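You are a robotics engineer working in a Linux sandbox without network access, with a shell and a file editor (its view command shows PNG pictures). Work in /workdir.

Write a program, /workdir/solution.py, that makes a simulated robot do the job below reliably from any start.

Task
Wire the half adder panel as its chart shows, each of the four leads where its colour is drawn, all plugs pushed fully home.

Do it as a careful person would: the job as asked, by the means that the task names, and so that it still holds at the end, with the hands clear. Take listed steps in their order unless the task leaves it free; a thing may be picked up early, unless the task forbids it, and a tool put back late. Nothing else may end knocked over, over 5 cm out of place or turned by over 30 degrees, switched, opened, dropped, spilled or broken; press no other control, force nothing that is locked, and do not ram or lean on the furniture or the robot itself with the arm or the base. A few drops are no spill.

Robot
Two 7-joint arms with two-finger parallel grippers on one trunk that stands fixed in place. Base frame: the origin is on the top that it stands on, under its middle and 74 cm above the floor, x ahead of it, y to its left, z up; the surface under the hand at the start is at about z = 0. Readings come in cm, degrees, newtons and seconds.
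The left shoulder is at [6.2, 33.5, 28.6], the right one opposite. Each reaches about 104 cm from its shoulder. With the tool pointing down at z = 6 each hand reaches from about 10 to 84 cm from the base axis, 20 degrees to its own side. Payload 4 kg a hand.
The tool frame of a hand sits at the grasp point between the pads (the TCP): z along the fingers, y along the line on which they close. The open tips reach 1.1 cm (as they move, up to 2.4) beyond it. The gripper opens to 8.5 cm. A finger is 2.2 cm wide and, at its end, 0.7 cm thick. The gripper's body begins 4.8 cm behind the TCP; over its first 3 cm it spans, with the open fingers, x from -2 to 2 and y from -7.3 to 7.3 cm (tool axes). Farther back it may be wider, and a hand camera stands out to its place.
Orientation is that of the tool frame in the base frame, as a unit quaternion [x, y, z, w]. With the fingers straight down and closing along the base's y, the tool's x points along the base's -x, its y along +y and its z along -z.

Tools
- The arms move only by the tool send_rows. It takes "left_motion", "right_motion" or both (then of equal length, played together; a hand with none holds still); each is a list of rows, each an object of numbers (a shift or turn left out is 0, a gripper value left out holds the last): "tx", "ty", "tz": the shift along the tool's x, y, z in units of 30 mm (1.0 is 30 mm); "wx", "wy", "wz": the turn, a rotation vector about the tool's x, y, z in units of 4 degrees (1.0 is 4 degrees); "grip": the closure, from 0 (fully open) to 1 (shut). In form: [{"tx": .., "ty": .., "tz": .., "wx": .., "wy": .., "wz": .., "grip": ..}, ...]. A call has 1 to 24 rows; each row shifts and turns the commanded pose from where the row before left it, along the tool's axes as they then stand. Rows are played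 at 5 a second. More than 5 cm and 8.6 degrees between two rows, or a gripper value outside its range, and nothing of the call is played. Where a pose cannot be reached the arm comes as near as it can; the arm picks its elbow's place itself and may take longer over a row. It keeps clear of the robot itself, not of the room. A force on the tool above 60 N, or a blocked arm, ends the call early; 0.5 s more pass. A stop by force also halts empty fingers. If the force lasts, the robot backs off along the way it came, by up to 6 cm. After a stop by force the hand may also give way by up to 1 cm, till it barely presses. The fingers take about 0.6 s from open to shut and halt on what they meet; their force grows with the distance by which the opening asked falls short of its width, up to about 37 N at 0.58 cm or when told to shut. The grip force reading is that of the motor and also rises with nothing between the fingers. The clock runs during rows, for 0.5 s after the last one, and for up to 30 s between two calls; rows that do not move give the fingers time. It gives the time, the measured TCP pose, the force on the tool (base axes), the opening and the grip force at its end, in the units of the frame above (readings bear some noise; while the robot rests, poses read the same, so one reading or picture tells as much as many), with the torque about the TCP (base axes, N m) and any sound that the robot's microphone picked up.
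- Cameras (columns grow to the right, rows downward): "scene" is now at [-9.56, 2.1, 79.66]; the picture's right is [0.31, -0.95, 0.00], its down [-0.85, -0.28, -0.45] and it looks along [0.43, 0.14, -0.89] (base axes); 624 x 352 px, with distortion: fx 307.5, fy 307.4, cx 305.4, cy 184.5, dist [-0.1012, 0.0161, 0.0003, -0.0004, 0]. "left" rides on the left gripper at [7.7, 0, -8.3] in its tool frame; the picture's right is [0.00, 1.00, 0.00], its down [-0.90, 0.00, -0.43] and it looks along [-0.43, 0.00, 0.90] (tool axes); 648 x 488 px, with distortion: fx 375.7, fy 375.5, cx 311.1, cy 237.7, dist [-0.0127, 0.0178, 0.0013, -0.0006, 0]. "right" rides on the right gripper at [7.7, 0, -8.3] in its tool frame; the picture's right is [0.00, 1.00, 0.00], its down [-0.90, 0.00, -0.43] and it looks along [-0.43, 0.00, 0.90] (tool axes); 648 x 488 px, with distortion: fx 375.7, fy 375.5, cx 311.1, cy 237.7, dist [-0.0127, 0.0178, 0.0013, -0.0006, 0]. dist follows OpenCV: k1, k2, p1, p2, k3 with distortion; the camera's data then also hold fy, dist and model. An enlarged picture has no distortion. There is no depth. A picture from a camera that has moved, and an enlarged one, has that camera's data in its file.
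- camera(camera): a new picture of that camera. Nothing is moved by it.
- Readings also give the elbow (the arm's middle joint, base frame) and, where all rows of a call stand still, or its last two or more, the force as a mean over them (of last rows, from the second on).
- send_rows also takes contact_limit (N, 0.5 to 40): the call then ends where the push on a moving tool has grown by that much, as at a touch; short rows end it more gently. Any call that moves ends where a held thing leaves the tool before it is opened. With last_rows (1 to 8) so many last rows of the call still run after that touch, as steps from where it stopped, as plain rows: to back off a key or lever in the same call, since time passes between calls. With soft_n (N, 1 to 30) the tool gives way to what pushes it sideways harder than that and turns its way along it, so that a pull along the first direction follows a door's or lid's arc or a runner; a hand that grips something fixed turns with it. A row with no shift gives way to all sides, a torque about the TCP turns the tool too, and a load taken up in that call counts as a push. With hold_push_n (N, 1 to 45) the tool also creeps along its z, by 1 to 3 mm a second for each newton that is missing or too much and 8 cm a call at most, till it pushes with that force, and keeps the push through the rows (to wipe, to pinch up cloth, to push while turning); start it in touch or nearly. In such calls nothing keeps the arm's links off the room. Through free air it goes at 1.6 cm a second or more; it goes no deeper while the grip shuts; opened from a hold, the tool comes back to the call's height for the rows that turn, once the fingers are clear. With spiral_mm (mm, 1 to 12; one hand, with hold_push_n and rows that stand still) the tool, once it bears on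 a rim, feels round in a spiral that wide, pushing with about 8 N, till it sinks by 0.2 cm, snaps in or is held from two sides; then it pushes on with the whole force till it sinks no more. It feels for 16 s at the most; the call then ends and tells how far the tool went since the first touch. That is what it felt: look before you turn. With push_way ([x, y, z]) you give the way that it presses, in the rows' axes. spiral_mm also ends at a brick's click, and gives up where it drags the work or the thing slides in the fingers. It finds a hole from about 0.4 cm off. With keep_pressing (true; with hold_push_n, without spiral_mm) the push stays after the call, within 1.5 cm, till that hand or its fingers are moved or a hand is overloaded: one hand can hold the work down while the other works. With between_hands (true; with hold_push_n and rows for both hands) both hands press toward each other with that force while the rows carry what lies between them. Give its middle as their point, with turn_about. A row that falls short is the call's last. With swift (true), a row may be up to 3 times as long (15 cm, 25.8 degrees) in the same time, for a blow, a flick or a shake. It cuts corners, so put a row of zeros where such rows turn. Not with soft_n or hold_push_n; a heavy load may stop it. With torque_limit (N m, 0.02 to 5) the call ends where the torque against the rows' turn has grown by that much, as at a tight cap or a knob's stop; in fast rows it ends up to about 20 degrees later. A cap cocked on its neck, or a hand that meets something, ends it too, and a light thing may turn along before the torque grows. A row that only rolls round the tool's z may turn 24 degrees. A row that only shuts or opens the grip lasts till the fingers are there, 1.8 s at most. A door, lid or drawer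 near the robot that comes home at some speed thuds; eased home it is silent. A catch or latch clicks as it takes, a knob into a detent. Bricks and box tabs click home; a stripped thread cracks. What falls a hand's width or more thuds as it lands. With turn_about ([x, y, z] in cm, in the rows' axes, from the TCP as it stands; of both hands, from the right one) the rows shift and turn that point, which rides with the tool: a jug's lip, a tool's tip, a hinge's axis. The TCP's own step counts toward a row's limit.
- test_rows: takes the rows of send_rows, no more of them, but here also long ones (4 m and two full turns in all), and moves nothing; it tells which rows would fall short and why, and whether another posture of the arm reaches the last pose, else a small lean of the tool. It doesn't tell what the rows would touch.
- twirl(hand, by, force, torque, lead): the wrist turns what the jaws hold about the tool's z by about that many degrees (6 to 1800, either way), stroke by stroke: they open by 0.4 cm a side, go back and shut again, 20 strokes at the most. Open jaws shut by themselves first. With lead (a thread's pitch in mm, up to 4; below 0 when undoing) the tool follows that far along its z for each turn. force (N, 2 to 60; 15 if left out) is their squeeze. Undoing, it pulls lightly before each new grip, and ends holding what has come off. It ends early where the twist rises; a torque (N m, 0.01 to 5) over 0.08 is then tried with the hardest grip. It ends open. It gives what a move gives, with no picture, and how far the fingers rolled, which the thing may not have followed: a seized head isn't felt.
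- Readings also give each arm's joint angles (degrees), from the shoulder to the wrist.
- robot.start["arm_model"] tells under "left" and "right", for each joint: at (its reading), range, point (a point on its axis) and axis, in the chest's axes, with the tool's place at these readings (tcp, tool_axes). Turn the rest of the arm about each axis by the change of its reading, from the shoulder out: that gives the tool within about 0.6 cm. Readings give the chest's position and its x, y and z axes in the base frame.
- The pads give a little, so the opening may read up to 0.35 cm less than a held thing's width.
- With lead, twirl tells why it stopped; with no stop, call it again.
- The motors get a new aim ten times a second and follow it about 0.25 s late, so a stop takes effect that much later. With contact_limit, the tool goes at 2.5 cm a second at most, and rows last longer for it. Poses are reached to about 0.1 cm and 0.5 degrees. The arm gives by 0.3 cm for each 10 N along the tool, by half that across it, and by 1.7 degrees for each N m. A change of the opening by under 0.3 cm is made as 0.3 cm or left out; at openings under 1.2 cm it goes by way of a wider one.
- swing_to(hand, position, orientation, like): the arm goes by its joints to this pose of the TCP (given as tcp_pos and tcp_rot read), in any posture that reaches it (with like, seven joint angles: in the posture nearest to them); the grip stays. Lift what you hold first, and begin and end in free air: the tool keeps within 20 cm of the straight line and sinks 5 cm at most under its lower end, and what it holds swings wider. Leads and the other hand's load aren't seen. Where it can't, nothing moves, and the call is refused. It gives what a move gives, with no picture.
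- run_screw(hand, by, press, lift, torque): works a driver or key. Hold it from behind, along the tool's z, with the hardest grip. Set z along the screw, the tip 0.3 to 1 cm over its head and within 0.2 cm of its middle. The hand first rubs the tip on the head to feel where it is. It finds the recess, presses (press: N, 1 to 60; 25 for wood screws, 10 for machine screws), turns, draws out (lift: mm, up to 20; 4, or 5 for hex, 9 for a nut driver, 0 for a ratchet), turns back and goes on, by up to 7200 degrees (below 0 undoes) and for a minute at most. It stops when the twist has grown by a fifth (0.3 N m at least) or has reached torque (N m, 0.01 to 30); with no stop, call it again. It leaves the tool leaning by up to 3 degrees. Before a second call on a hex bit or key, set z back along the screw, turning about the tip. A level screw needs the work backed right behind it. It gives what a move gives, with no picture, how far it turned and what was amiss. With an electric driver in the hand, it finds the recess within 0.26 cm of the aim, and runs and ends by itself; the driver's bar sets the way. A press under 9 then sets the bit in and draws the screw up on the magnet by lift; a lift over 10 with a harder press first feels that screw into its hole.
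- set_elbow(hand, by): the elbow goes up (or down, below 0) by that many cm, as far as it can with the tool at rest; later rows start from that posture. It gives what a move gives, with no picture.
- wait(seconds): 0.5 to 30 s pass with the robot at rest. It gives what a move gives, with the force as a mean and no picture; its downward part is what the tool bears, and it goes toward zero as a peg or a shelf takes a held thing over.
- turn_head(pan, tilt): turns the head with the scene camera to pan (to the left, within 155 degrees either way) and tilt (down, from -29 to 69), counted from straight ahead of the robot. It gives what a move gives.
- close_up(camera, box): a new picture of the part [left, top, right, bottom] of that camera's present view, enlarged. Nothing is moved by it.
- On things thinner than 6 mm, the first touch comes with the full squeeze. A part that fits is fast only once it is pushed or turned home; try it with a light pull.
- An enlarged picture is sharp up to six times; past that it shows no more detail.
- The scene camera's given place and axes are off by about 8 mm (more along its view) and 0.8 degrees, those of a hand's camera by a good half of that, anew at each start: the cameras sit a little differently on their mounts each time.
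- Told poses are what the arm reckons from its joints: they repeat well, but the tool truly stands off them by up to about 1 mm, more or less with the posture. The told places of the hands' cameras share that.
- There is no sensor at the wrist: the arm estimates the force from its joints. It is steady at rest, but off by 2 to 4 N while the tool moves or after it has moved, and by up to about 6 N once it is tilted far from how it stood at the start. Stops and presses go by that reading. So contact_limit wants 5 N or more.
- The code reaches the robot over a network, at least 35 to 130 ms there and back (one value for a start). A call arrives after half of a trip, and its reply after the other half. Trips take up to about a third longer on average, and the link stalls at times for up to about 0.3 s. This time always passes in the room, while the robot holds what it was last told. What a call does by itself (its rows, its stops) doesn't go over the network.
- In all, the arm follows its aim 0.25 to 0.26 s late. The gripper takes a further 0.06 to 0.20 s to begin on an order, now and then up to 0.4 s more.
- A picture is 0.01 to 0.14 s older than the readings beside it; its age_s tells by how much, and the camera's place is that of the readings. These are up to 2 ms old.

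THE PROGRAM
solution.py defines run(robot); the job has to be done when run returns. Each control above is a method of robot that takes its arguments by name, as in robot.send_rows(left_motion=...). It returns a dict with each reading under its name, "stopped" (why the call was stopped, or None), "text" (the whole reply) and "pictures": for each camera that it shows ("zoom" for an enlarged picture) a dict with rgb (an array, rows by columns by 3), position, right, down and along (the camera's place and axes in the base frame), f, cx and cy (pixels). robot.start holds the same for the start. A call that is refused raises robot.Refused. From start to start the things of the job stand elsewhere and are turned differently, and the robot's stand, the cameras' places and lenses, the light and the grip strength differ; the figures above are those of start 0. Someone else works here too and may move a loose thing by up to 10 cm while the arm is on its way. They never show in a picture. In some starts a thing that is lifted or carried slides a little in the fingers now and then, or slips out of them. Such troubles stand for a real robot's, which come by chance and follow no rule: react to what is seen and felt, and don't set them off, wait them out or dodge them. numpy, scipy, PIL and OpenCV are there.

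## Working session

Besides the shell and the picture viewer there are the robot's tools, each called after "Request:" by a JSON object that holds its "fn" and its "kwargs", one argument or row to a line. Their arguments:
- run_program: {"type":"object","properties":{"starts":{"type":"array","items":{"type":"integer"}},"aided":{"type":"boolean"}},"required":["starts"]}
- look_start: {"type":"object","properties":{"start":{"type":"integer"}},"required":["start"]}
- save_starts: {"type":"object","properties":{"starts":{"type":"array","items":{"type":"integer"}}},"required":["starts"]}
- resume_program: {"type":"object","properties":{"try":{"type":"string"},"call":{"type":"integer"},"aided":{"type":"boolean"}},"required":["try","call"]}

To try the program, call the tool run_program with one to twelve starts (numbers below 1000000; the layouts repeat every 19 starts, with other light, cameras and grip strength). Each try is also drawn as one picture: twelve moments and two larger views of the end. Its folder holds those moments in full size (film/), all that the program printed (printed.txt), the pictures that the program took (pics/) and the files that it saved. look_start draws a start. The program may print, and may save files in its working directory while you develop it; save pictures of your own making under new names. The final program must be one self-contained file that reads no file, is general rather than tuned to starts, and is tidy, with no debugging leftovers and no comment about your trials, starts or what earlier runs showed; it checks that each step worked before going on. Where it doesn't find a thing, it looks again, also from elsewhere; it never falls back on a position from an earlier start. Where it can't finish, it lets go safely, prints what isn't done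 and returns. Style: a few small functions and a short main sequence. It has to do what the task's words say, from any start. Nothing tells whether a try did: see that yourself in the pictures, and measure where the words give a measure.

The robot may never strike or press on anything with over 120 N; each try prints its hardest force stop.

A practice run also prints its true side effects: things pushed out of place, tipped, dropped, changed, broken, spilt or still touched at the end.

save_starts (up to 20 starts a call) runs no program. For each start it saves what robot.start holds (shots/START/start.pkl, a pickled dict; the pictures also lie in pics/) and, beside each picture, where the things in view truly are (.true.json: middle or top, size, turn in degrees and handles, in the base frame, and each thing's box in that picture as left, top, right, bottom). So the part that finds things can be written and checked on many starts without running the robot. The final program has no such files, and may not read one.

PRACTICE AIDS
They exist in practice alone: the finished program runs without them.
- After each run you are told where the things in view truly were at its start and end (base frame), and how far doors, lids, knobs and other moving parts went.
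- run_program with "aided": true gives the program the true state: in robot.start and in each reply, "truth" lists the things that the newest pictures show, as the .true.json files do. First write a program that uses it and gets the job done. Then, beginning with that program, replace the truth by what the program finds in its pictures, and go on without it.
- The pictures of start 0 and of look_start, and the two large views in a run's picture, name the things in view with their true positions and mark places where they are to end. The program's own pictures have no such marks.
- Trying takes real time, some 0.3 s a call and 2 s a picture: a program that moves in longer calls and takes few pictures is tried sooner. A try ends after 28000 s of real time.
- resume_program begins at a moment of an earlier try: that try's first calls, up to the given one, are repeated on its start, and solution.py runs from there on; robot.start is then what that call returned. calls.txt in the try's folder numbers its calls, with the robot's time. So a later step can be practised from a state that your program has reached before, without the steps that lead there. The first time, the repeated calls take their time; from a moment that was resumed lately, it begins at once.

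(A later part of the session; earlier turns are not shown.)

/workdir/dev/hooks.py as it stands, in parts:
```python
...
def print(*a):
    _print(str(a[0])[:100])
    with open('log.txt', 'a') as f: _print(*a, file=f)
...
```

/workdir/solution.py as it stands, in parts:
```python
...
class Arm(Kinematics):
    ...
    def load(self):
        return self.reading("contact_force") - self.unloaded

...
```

Request:
{"fn": "run_program", "kwargs": {
  "starts": [100,101,102,103,104,105,106,107,108,109,110,111]
}}

```text
start 100: the program ran to its end; ended at 1420 s after 859 calls; force stops 0; side effects: none; picture: runs/050_start100/film.png
truly, at the start (base frame, cm): red patch lead middle [42.8, -5.3, 0.3]; red banana plug middle [32.3, -2.5, 0.6], turned -95.0 degrees; red banana plug middle [32.0, -6.5, 0.6], turned -95.0 degrees; yellow patch lead middle [30.0, 25.9, 0.3]; yellow banana plug middle [19.3, 28.2, 0.6], turned -92.0 degrees; yellow banana plug middle [19.2, 24.2, 0.6], turned -92.0 degrees; blue patch lead middle [30.3, 34.1, 0.3]; blue banana plug middle [20.2, 38.1, 0.6], turned -101.0 degrees; blue banana plug middle [19.4, 34.1, 0.6], turned -101.0 degrees; green patch lead middle [24.5, -8.1, 0.3]; green banana plug middle [14.2, -4.4, 0.6], turned -97.0 degrees; green banana plug middle [13.7, -8.3, 0.6], turned -97.0 degrees; iron core middle [43.5, -29.0, 3.5], turned -85.0 degrees; half adder chart middle [62.5, 17.9, 13.3], turned -90.0 degrees; thumb nut middle [35.5, -33.0, 0.8], turned 90.0 degrees; blue coil middle [27.0, -30.4, 2.3], turned -95.0 degrees
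truly, at the end (base frame, cm): red patch lead middle [41.2, 15.1, 5.4]; red banana plug middle [37.9, 17.2, 4.5], turned -94.0 degrees; red banana plug middle [37.9, 8.8, 4.5], turned -118.0 degrees; yellow patch lead middle [34.7, 14.9, 8.6]; yellow banana plug middle [34.7, 17.2, 4.5], turned -105.0 degrees; yellow banana plug middle [30.3, 8.8, 4.5], turned 151.0 degrees; blue patch lead middle [38.0, 15.1, 6.4]; blue banana plug middle [30.4, 17.2, 4.5], turned -135.0 degrees; blue banana plug middle [34.7, 8.8, 4.5], turned -105.0 degrees; green patch lead middle [32.8, 13.0, 8.4]; green banana plug middle [27.1, 8.8, 4.5], turned -105.0 degrees; green banana plug middle [27.1, 17.2, 4.5], turned -45.0 degrees
All eight plugs are home.

start 101: the program ran to its end; ended at 1634 s after 938 calls; force stops 0; side effects: none; picture: runs/050_start101/film.png
truly, at the start (base frame, cm): red patch lead middle [41.3, -5.4, 0.3]; red banana plug middle [32.5, -3.4, 0.6], turned -88.0 degrees; red banana plug middle [32.7, -7.3, 0.6], turned -87.0 degrees; yellow patch lead middle [25.8, 20.8, 2.0]; yellow banana plug middle [15.7, 18.6, 0.6], turned -66.0 degrees; yellow banana plug middle [17.3, 15.0, 0.6], turned -66.0 degrees; blue patch lead middle [27.4, 27.1, 0.3]; blue banana plug middle [16.6, 28.2, 0.6], turned -85.0 degrees; blue banana plug middle [16.9, 24.2, 0.6], turned -85.0 degrees; green patch lead middle [32.4, -10.3, 0.3]; green banana plug middle [23.0, -4.4, 0.6], turned -104.0 degrees; green banana plug middle [22.0, -8.3, 0.6], turned -104.0 degrees; half adder chart middle [55.5, 14.5, 13.3], turned -91.0 degrees; iron core middle [43.5, -29.0, 3.5], turned -85.0 degrees; blue coil middle [27.0, -30.4, 2.3], turned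 -95.0 degrees; thumb nut middle [35.5, -33.0, 0.8], turned 90.0 degrees
truly, at the end (base frame, cm): red patch lead middle [39.5, 8.2, 6.6]; red banana plug middle [37.9, 17.2, 4.5], turned 133.0 degrees; red banana plug middle [37.9, 8.8, 4.5], turned -121.0 degrees; yellow patch lead middle [35.5, 12.1, 7.7]; yellow banana plug middle [34.7, 17.2, 4.5], turned -89.0 degrees; yellow banana plug middle [30.3, 8.8, 4.5], turned -27.0 degrees; blue patch lead middle [35.9, 9.9, 7.5]; blue banana plug middle [30.3, 17.2, 4.5], turned 136.0 degrees; blue banana plug middle [34.7, 8.8, 4.5], turned -90.0 degrees; green patch lead middle [32.7, 13.1, 9.1]; green banana plug middle [27.1, 8.8, 4.5], turned -104.0 degrees; green banana plug middle [27.1, 17.2, 4.5], turned -45.0 degrees
All eight plugs are home.

start 102: the program ran to its end; ended at 2017 s after 1209 calls; force stops 0; side effects: none; picture: runs/050_start102/film.png
truly, at the start (base frame, cm): red patch lead middle [44.0, -8.0, 0.3]; red banana plug middle [33.5, -4.9, 0.6], turned -96.0 degrees; red banana plug middle [33.1, -8.9, 0.6], turned -96.0 degrees; yellow patch lead middle [23.3, 25.7, 0.3]; yellow banana plug middle [13.0, 22.3, 0.6], turned -61.0 degrees; yellow banana plug middle [14.9, 18.8, 0.6], turned -61.0 degrees; blue patch lead middle [33.1, 31.4, 0.3]; blue banana plug middle [25.7, 39.4, 0.6], turned -127.0 degrees; blue banana plug middle [23.3, 36.2, 0.6], turned -127.0 degrees; green patch lead middle [24.7, -9.7, 0.3]; green banana plug middle [14.6, -5.6, 0.6], turned -102.0 degrees; green banana plug middle [13.8, -9.5, 0.6], turned -102.0 degrees; half adder chart middle [62.4, 9.6, 13.3], turned -89.0 degrees; iron core middle [43.5, -29.0,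 3.5], turned -85.0 degrees; blue coil middle [27.0, -30.4, 2.3], turned -95.0 degrees; thumb nut middle [35.5, -33.0, 0.8], turned 90.0 degrees
truly, at the end (base frame, cm): red patch lead middle [38.9, 11.8, 6.1]; red banana plug middle [37.9, 17.2, 4.5], turned -47.0 degrees; red banana plug middle [37.9, 8.8, 4.5], turned -150.0 degrees; yellow patch lead middle [30.6, 14.4, 6.4]; yellow banana plug middle [30.3, 8.8, 4.5], turned -31.0 degrees; yellow banana plug middle [34.7, 17.2, 4.5], turned -104.0 degrees; blue patch lead middle [35.6, 10.0, 7.5]; blue banana plug middle [34.7, 8.8, 4.5], turned 158.0 degrees; blue banana plug middle [30.3, 17.2, 4.5], turned 136.0 degrees; green patch lead middle [28.9, 10.0, 7.4]; green banana plug middle [27.1, 17.2, 4.5], turned 135.0 degrees; green banana plug middle [27.1, 8.8, 4.5], turned -14.0 degrees
All eight plugs are home.

start 103: the program ran to its end; ended at 2039 s after 1154 calls; force stops 0; side effects: none; picture: runs/050_start103/film.png
truly, at the start (base frame, cm): red patch lead middle [18.6, -8.5, 0.3]; red banana plug middle [9.0, -3.4, 0.6], turned -108.0 degrees; red banana plug middle [7.7, -7.2, 0.6], turned -108.0 degrees; yellow patch lead middle [37.3, 24.5, 0.3]; yellow banana plug middle [28.6, 30.2, 0.6], turned -121.0 degrees; yellow banana plug middle [26.5, 26.7, 0.6], turned -121.0 degrees; blue patch lead middle [35.7, 34.4, 0.3]; blue banana plug middle [26.3, 39.9, 0.6], turned -110.0 degrees; blue banana plug middle [24.9, 36.1, 0.6], turned -110.0 degrees; green patch lead middle [30.5, -20.1, 0.3]; green banana plug middle [22.1, -13.8, 0.6], turned -123.0 degrees; green banana plug middle [19.9, -17.1, 0.6], turned -123.0 degrees; half adder chart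 middle [52.5, 0.3, 13.3], turned -89.0 degrees; iron core middle [33.5, -29.0, 3.5], turned -85.0 degrees
truly, at the end (base frame, cm): red patch lead middle [30.3, 15.8, 6.0]; red banana plug middle [27.9, 17.2, 4.5], turned -31.0 degrees; red banana plug middle [27.9, 8.8, 4.5], turned 15.0 degrees; yellow patch lead middle [27.7, 12.2, 10.0]; yellow banana plug middle [24.7, 17.2, 4.5], turned -90.0 degrees; yellow banana plug middle [20.3, 8.8, 4.5], turned -60.0 degrees; blue patch lead middle [26.2, 17.3, 10.3]; blue banana plug middle [20.3, 17.2, 4.5], turned -43.0 degrees; blue banana plug middle [24.7, 8.8, 4.5], turned -15.0 degrees; green patch lead middle [18.5, 9.7, 6.7]; green banana plug middle [17.1, 17.2, 4.5], turned 92.0 degrees; green banana plug middle [17.1, 8.8, 4.5], turned -15.0 degrees
AND lower: the left arm has no clear way
B lower: the fingers did not close on the plug alone
All eight plugs are home.

start 104: the program ran to its end; ended at 1571 s after 936 calls; force stops 0; side effects: none; picture: runs/050_start104/film.png
truly, at the start (base frame, cm): red patch lead middle [29.6, -6.0, 0.3]; red banana plug middle [19.1, -3.2, 0.6], turned -94.0 degrees; red banana plug middle [18.8, -7.2, 0.6], turned -94.0 degrees; yellow patch lead middle [23.1, 21.4, 0.3]; yellow banana plug middle [15.1, 19.1, 0.6], turned -97.0 degrees; yellow banana plug middle [14.7, 15.2, 0.6], turned -97.0 degrees; blue patch lead middle [27.8, 28.6, 0.3]; blue banana plug middle [19.3, 34.3, 0.6], turned -126.0 degrees; blue banana plug middle [17.0, 31.1, 0.6], turned -126.0 degrees; green patch lead middle [50.1, -12.9, 0.3]; green banana plug middle [39.2, -12.3, 0.6], turned -83.0 degrees; green banana plug middle [39.7, -16.3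, 0.6], turned -83.0 degrees; iron core middle [43.5, -29.0, 3.5], turned -85.0 degrees; half adder chart middle [60.7, 14.4, 13.3], turned -84.0 degrees; thumb nut middle [35.5, -33.0, 0.8], turned 90.0 degrees; blue coil middle [27.0, -30.4, 2.3], turned -95.0 degrees
truly, at the end (base frame, cm): red patch lead middle [39.1, 11.9, 5.9]; red banana plug middle [37.9, 17.2, 4.5], turned -93.0 degrees; red banana plug middle [37.9, 8.8, 4.5], turned -120.0 degrees; yellow patch lead middle [30.1, 16.1, 6.6]; yellow banana plug middle [34.7, 17.2, 4.5], turned -89.0 degrees; yellow banana plug middle [30.3, 8.8, 4.5], turned 38.0 degrees; blue patch lead middle [37.6, 16.7, 8.9]; blue banana plug middle [30.3, 17.2, 4.5], turned -90.0 degrees; blue banana plug middle [34.7, 8.8, 4.5], turned -105.0 degrees; green patch lead middle [31.6, 12.3, 7.3]; green banana plug middle [27.1, 17.2, 4.5], turned 179.0 degrees; green banana plug middle [27.1, 8.8, 4.5], turned -105.0 degrees
All eight plugs are home.

start 105: the program ran to its end; ended at 1461 s after 861 calls; force stops 0; side effects: none; picture: runs/050_start105/film.png
truly, at the start (base frame, cm): red patch lead middle [30.2, -3.0, 0.3]; red banana plug middle [19.3, -2.4, 0.6], turned -80.0 degrees; red banana plug middle [20.0, -6.3, 0.6], turned -80.0 degrees; yellow patch lead middle [30.8, 26.7, 0.3]; yellow banana plug middle [20.1, 28.6, 0.6], turned -89.0 degrees; yellow banana plug middle [20.1, 24.6, 0.6], turned -89.0 degrees; blue patch lead middle [40.3, 29.7, 0.4]; blue banana plug middle [29.5, 31.9, 0.6], turned -88.0 degrees; blue banana plug middle [29.6, 26.8, 0.6], turned -87.0 degrees; green patch lead middle [26.8, -11.0, 0.3]; green banana plug middle [16.0,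 -9.7, 0.6], turned -86.0 degrees; green banana plug middle [16.2, -13.7, 0.6], turned -86.0 degrees; half adder chart middle [59.2, 3.3, 13.3], turned -88.0 degrees; iron core middle [43.5, -29.0, 3.5], turned -85.0 degrees; blue coil middle [27.0, -30.4, 2.3], turned -95.0 degrees; thumb nut middle [35.5, -33.0, 0.8], turned 90.0 degrees
truly, at the end (base frame, cm): red patch lead middle [39.1, 12.4, 5.7]; red banana plug middle [37.9, 17.2, 4.5], turned -59.0 degrees; red banana plug middle [37.9, 8.8, 4.5], turned -130.0 degrees; yellow patch lead middle [30.1, 16.6, 6.3]; yellow banana plug middle [30.3, 8.8, 4.5], turned -44.0 degrees; yellow banana plug middle [34.7, 17.2, 4.5], turned -91.0 degrees; blue patch lead middle [27.6, 13.8, 5.9]; blue banana plug middle [34.7, 8.8, 4.5], turned -13.0 degrees; blue banana plug middle [30.3, 17.2, 4.5], turned -14.0 degrees; green patch lead middle [31.6, 13.2, 6.6]; green banana plug middle [27.1, 8.8, 4.5], turned -14.0 degrees; green banana plug middle [27.1, 17.2, 4.5], turned 132.0 degrees
A upper: the fingers did not get round the plug
All eight plugs are home.

start 106: the program ran to its end; ended at 1340 s after 806 calls; force stops 0; side effects: none; picture: runs/050_start106/film.png
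truly, at the start (base frame, cm): red patch lead middle [25.4, -0.3, 0.3]; red banana plug middle [15.4, 3.3, 0.6], turned -68.0 degrees; red banana plug middle [16.9, -0.4, 0.6], turned -68.0 degrees; yellow patch lead middle [30.4, 24.5, 0.3]; yellow banana plug middle [21.1, 28.7, 0.6], turned -117.0 degrees; yellow banana plug middle [19.3, 25.1, 0.6], turned -117.0 degrees; blue patch lead middle [33.0, 33.9, 0.3]; blue banana plug middle [23.2, 38.6, 0.6], turned -105.0 degrees; blue banana plug middle [22.2, 34.7, 0.6], turned -105.0 degrees; green patch lead middle [42.3, -13.4, 0.3]; green banana plug middle [32.0, -16.0, 0.6], turned -59.0 degrees; green banana plug middle [34.1, -19.4, 0.6], turned -59.0 degrees; half adder chart middle [57.9, 9.9, 13.3], turned -92.0 degrees; iron core middle [43.5, -29.0, 3.5], turned -85.0 degrees; blue coil middle [27.0, -30.4, 2.3], turned -95.0 degrees
truly, at the end (base frame, cm): red patch lead middle [32.4, 12.1, 7.6]; red banana plug middle [37.9, 8.8, 4.5], turned -151.0 degrees; red banana plug middle [37.9, 17.2, 4.5], turned -136.0 degrees; yellow patch lead middle [31.6, 17.5, 7.0]; yellow banana plug middle [30.3, 8.8, 4.5], turned -149.0 degrees; yellow banana plug middle [34.7, 17.2, 4.5], turned -89.0 degrees; blue patch lead middle [38.4, 15.3, 8.9]; blue banana plug middle [30.3, 17.2, 4.5], turned -90.0 degrees; blue banana plug middle [34.7, 8.8, 4.5], turned -105.0 degrees; green patch lead middle [32.1, 14.2, 9.6]; green banana plug middle [27.1, 8.8, 4.5], turned -104.0 degrees; green banana plug middle [27.1, 17.2, 4.5], turned -89.0 degrees
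All eight plugs are home.

start 107: the program ran to its end; ended at 1831 s after 1045 calls; force stops 0; side effects: none; picture: runs/050_start107/film.png
truly, at the start (base frame, cm): red patch lead middle [32.1, -9.5, 0.3]; red banana plug middle [23.6, -2.7, 0.6], turned -118.0 degrees; red banana plug middle [21.7, -6.2, 0.6], turned -118.0 degrees; yellow patch lead middle [45.7, 29.4, 0.3]; yellow banana plug middle [34.9, 28.8, 0.6], turned -76.0 degrees; yellow banana plug middle [35.7, 24.9, 0.6], turned -76.0 degrees; blue patch lead middle [22.1, 22.5, 0.3]; blue banana plug middle [13.0, 23.5, 0.6], turned -112.0 degrees; blue banana plug middle [11.5, 19.8, 0.6], turned -112.0 degrees; green patch lead middle [41.7, -21.7, 0.3]; green banana plug middle [32.7, -16.7, 0.6], turned -120.0 degrees; green banana plug middle [30.7, -20.2, 0.6], turned -120.0 degrees; half adder chart middle [61.7, 14.5, 13.3], turned -91.0 degrees; iron core middle [43.5, -29.0, 3.5], turned -85.0 degrees
truly, at the end (base frame, cm): red patch lead middle [41.1, 14.2, 5.0]; red banana plug middle [37.9, 17.2, 4.5], turned -91.0 degrees; red banana plug middle [37.9, 8.8, 4.5], turned -117.0 degrees; yellow patch lead middle [32.1, 16.6, 6.2]; yellow banana plug middle [34.7, 17.2, 4.5], turned -59.0 degrees; yellow banana plug middle [30.3, 8.8, 4.5], turned -16.0 degrees; blue patch lead middle [35.1, 17.7, 5.7]; blue banana plug middle [30.3, 17.2, 4.5], turned -78.0 degrees; blue banana plug middle [34.7, 8.8, 4.5], turned -32.0 degrees; green patch lead middle [32.5, 13.2, 7.9]; green banana plug middle [27.1, 8.8, 4.5], turned -94.0 degrees; green banana plug middle [27.1, 17.2, 4.5], turned -44.0 degrees
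All eight plugs are home.

start 108: the program ran to its end; ended at 1414 s after 838 calls; force stops 0; side effects: none; picture: runs/050_start108/film.png
truly, at the start (base frame, cm): red patch lead middle [45.1, -5.3, 0.3]; red banana plug middle [34.0, -4.6, 0.6], turned -74.0 degrees; red banana plug middle [35.1, -8.4, 0.6], turned -74.0 degrees; yellow patch lead middle [27.2, 24.6, 0.3]; yellow banana plug middle [18.6, 29.4, 0.6], turned -125.0 degrees; yellow banana plug middle [16.3, 26.1, 0.6], turned -125.0 degrees; blue patch lead middle [38.0, 34.6, 0.3]; blue banana plug middle [27.2, 35.1, 0.6], turned -83.0 degrees; blue banana plug middle [27.7, 31.1, 0.6], turned -83.0 degrees; green patch lead middle [40.9, -21.2, 0.3]; green banana plug middle [32.3, -15.6, 0.6], turned -125.0 degrees; green banana plug middle [30.1, -18.9, 0.6], turned -125.0 degrees; half adder chart middle [55.8, 19.0, 13.3], turned -85.0 degrees; iron core middle [43.5, -29.0, 3.5], turned -85.0 degrees; blue coil middle [27.0, -30.4, 2.3], turned -95.0 degrees; thumb nut middle [35.5, -33.0, 0.8], turned 90.0 degrees
truly, at the end (base frame, cm): red patch lead middle [39.6, 11.2, 6.5]; red banana plug middle [37.9, 8.8, 4.5], turned -15.0 degrees; red banana plug middle [37.9, 17.2, 4.5], turned 75.0 degrees; yellow patch lead middle [30.1, 15.5, 8.0]; yellow banana plug middle [34.7, 17.2, 4.5], turned -29.0 degrees; yellow banana plug middle [30.3, 8.8, 4.5], turned 179.0 degrees; blue patch lead middle [35.3, 18.1, 9.1]; blue banana plug middle [30.3, 17.2, 4.5], turned -30.0 degrees; blue banana plug middle [34.7, 8.8, 4.5], turned -15.0 degrees; green patch lead middle [32.4, 12.3, 9.3]; green banana plug middle [27.1, 8.8, 4.5], turned -15.0 degrees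; green banana plug middle [27.1, 17.2, 4.5], turned 47.0 degrees
All eight plugs are home.

start 109: the program ran to its end; ended at 1244 s after 761 calls; force stops 0; side effects: none; picture: runs/050_start109/film.png
truly, at the start (base frame, cm): red patch lead middle [25.7, -2.4, 0.3]; red banana plug middle [17.4, 5.0, 0.6], turned -110.0 degrees; red banana plug middle [16.0, 1.3, 0.6], turned -110.0 degrees; yellow patch lead middle [29.8, 29.9, 0.3]; yellow banana plug middle [19.0, 29.3, 0.6], turned -76.0 degrees; yellow banana plug middle [19.9, 25.4, 0.6], turned -76.0 degrees; blue patch lead middle [36.9, 37.6, 0.3]; blue banana plug middle [26.1, 38.8, 0.6], turned -86.0 degrees; blue banana plug middle [26.3, 34.8, 0.6], turned -86.0 degrees; green patch lead middle [33.0, -13.4, 0.3]; green banana plug middle [23.1, -8.7, 0.6], turned -105.0 degrees; green banana plug middle [22.1, -12.5, 0.6], turned -105.0 degrees; half adder chart middle [59.8, 12.3, 13.3], turned -92.0 degrees; iron core middle [43.5, -29.0, 3.5], turned -85.0 degrees; blue coil middle [27.0, -30.4, 2.3], turned -95.0 degrees
truly, at the end (base frame, cm): red patch lead middle [42.1, 10.5, 10.7]; red banana plug middle [37.9, 17.2, 4.5], turned 135.0 degrees; red banana plug middle [37.9, 8.8, 4.5], turned -119.0 degrees; yellow patch lead middle [28.1, 14.3, 6.5]; yellow banana plug middle [30.3, 8.8, 4.5], turned -135.0 degrees; yellow banana plug middle [34.7, 17.2, 4.5], turned -13.0 degrees; blue patch lead middle [34.4, 15.4, 13.8]; blue banana plug middle [30.3, 17.2, 4.5], turned -74.0 degrees; blue banana plug middle [34.7, 8.8, 4.5], turned -15.0 degrees; green patch lead middle [32.1, 13.9, 7.4]; green banana plug middle [27.1, 8.8, 4.5], turned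 -14.0 degrees; green banana plug middle [27.1, 17.2, 4.5], turned 44.0 degrees
All eight plugs are home.

start 110: the program ran to its end; ended at 1517 s after 946 calls; force stops 0; side effects: none; picture: runs/050_start110/film.png
truly, at the start (base frame, cm): red patch lead middle [30.9, 2.3, 0.3]; red banana plug middle [20.8, 6.3, 0.6], turned -101.0 degrees; red banana plug middle [20.0, 2.4, 0.6], turned -101.0 degrees; yellow patch lead middle [46.8, 38.0, 0.3]; yellow banana plug middle [37.8, 40.7, 0.6], turned -90.0 degrees; yellow banana plug middle [37.8, 36.7, 0.6], turned -90.0 degrees; blue patch lead middle [30.3, 41.9, 0.3]; blue banana plug middle [19.7, 39.9, 0.6], turned -69.0 degrees; blue banana plug middle [21.1, 36.2, 0.6], turned -69.0 degrees; green patch lead middle [39.2, -2.8, 0.3]; green banana plug middle [28.3, -2.7, 0.6], turned -80.0 degrees; green banana plug middle [29.0, -6.7, 0.6], turned -80.0 degrees; iron core middle [43.5, -19.0, 3.5], turned -85.0 degrees; blue coil middle [27.0, -20.4, 2.3], turned -95.0 degrees; half adder chart middle [60.7, 23.0, 13.3], turned -89.0 degrees; thumb nut middle [35.5, -23.0, 0.8], turned 90.0 degrees
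truly, at the end (base frame, cm): red patch lead middle [38.9, 22.1, 5.7]; red banana plug middle [37.9, 27.2, 4.5], turned -90.0 degrees; red banana plug middle [37.9, 18.8, 4.5], turned -92.0 degrees; yellow patch lead middle [37.9, 21.8, 8.3]; yellow banana plug middle [34.7, 27.2, 4.5], turned -61.0 degrees; yellow banana plug middle [30.3, 18.8, 4.5], turned -16.0 degrees; blue patch lead middle [35.8, 26.9, 11.8]; blue banana plug middle [30.3, 27.2, 4.5], turned -15.0 degrees; blue banana plug middle [34.7, 18.8, 4.5], turned -14.0 degrees; green patch lead middle [28.7, 20.7, 6.7]; green banana plug middle [27.1, 18.8, 4.5], turned -15.0 degrees; green banana plug middle [27.1, 27.2, 4.5], turned 75.0 degrees
B upper: the plug did not come up with the hand
All eight plugs are home.

start 111: the program ran to its end; ended at 1629 s after 956 calls; force stops 0; side effects: none; picture: runs/050_start111/film.png
truly, at the start (base frame, cm): red patch lead middle [27.7, -11.3, 0.3]; red banana plug middle [19.1, -4.6, 0.6], turned -116.0 degrees; red banana plug middle [17.3, -7.9, 0.6], turned -118.0 degrees; yellow patch lead middle [32.7, 29.3, 0.3]; yellow banana plug middle [22.0, 27.6, 0.6], turned -71.0 degrees; yellow banana plug middle [23.3, 23.9, 0.6], turned -71.0 degrees; blue patch lead middle [24.9, 34.9, 0.3]; blue banana plug middle [14.1, 36.0, 0.6], turned -85.0 degrees; blue banana plug middle [14.5, 32.0, 0.6], turned -85.0 degrees; green patch lead middle [23.2, -2.1, 0.3]; green banana plug middle [13.0, 1.9, 0.6], turned -101.0 degrees; green banana plug middle [12.3, -2.0, 0.6], turned -100.0 degrees; half adder chart middle [55.0, 11.8, 13.3], turned -91.0 degrees; iron core middle [43.5, -29.0, 3.5], turned -85.0 degrees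; thumb nut middle [35.5, -33.0, 0.8], turned 90.0 degrees; blue coil middle [27.0, -30.4, 2.3], turned -95.0 degrees
truly, at the end (base frame, cm): red patch lead middle [43.4, 12.6, 9.8]; red banana plug middle [37.9, 8.8, 4.5], turned -105.0 degrees; red banana plug middle [37.9, 17.2, 4.5], turned 0.0 degrees; yellow patch lead middle [31.0, 10.0, 6.4]; yellow banana plug middle [34.7, 17.2, 4.5], turned -27.0 degrees; yellow banana plug middle [30.3, 8.8, 4.5], turned 166.0 degrees; blue patch lead middle [36.7, 13.0, 6.4]; blue banana plug middle [34.7, 8.8, 4.5], turned -149.0 degrees; blue banana plug middle [30.3, 17.2, 4.5], turned 94.0 degrees; green patch lead middle [32.7, 12.9, 8.2]; green banana plug middle [27.1, 8.8, 4.5], turned -104.0 degrees; green banana plug middle [27.1, 17.2, 4.5], turned -30.0 degrees
All eight plugs are home.
```

```bash
cd /workdir && cmp solution.py runs/050_start111/solution.py && cmp solution.py solution_v11_final.py.txt && echo "same file"; python - <<'E'
import glob, json, os
from PIL import Image, ImageDraw
W=Image.new('RGB',(4*400,3*300))
for k,n in enumerate(range(100,112)):
    d=f'runs/050_start{n}/pics'
    names=sorted([f for f in os.listdir(d) if f.endswith('zoom.png')],key=lambda s:int(s.split('_')[0]))
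    fl=json.load(open(d+'/000_left.json'))['f']
    ins=[f for f in names if abs((m:=json.load(open(d+'/'+f[:-4]+'.json')))['f']/fl/2.4-1)<0.025 and m['position'][2]>20]
    print(n,'inspections',len(ins)//3, open(f'runs/050_start{n}/printed.txt').read().strip().replace('\n',' | '))
    im=Image.open(d+'/'+names[-2]).convert('RGB').resize((400,300),Image.LANCZOS); ImageDraw.Draw(im).text((4,4),str(n),fill=(255,0,255))
    W.paste(im,(400*(k%4),300*(k//4)))
W.save('/tmp/m.png')
E
```

```text
same file
100 inspections 1 All eight plugs are home.
101 inspections 2 All eight plugs are home.
102 inspections 2 All eight plugs are home.
103 inspections 1 AND lower: the left arm has no clear way | B lower: the fingers did not close on the plug alone | All eight plugs are home.
104 inspections 1 All eight plugs are home.
105 inspections 1 A upper: the fingers did not get round the plug | All eight plugs are home.
106 inspections 1 All eight plugs are home.
107 inspections 1 All eight plugs are home.
108 inspections 1 All eight plugs are home.
109 inspections 1 All eight plugs are home.
110 inspections 1 B upper: the plug did not come up with the hand | All eight plugs are home.
111 inspections 1 All eight plugs are home.
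```

View /tmp/m.png

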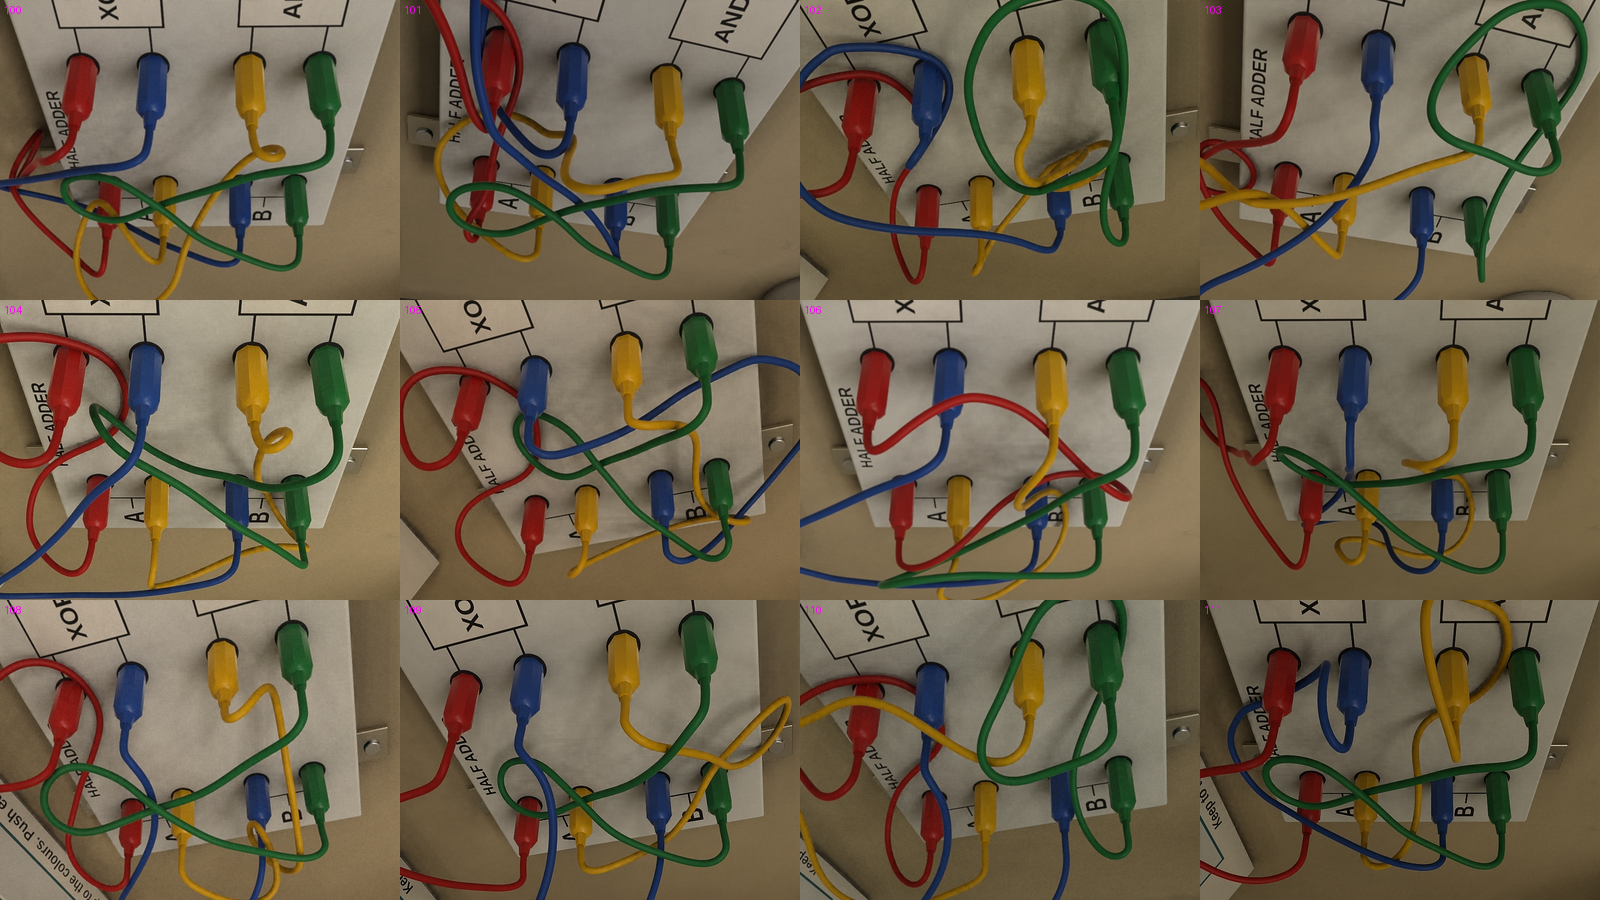

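View /workdir/runs/050_start107/film.png

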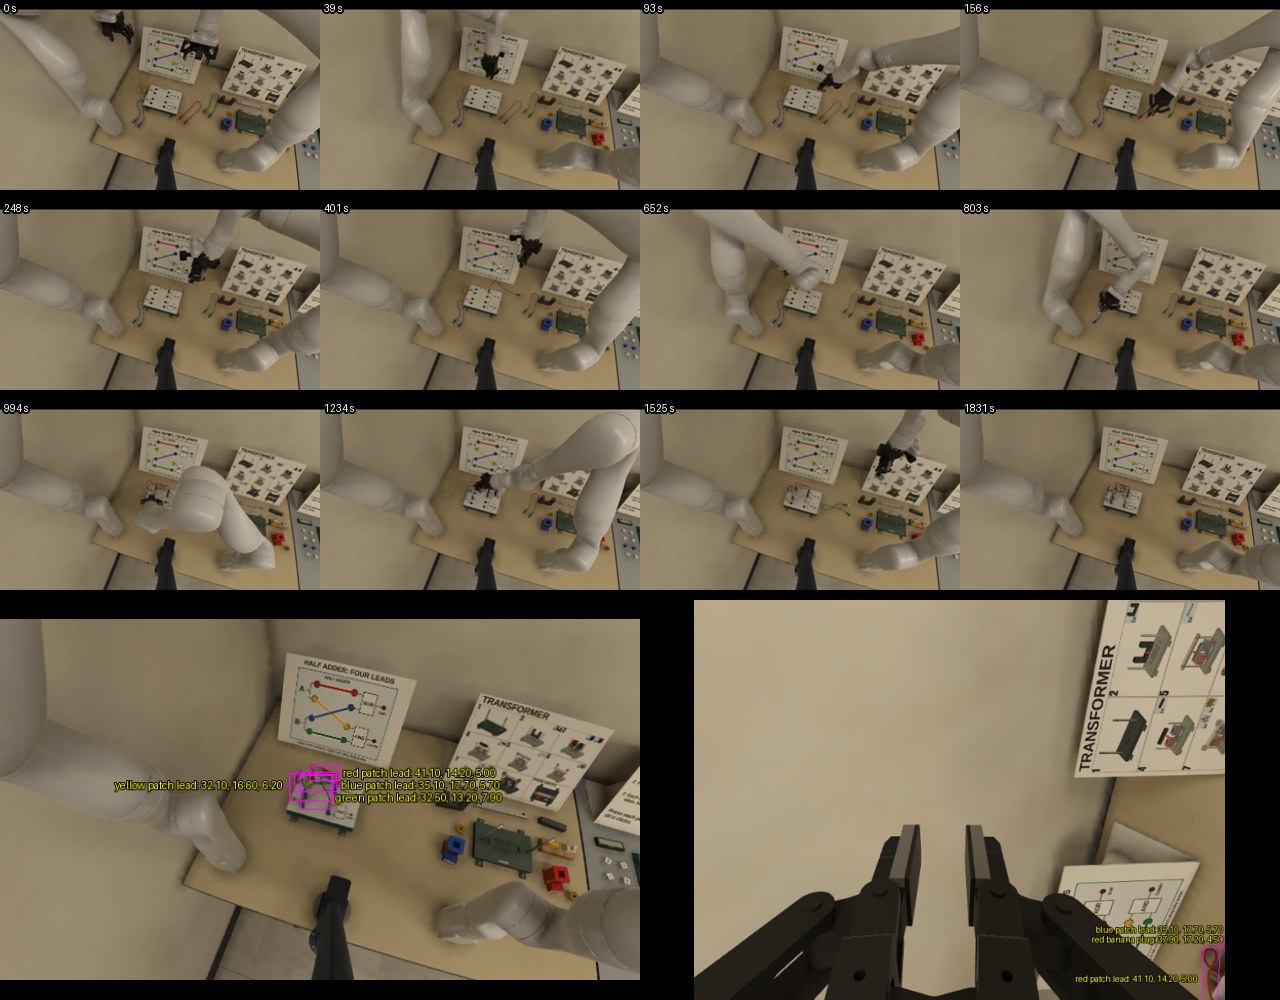

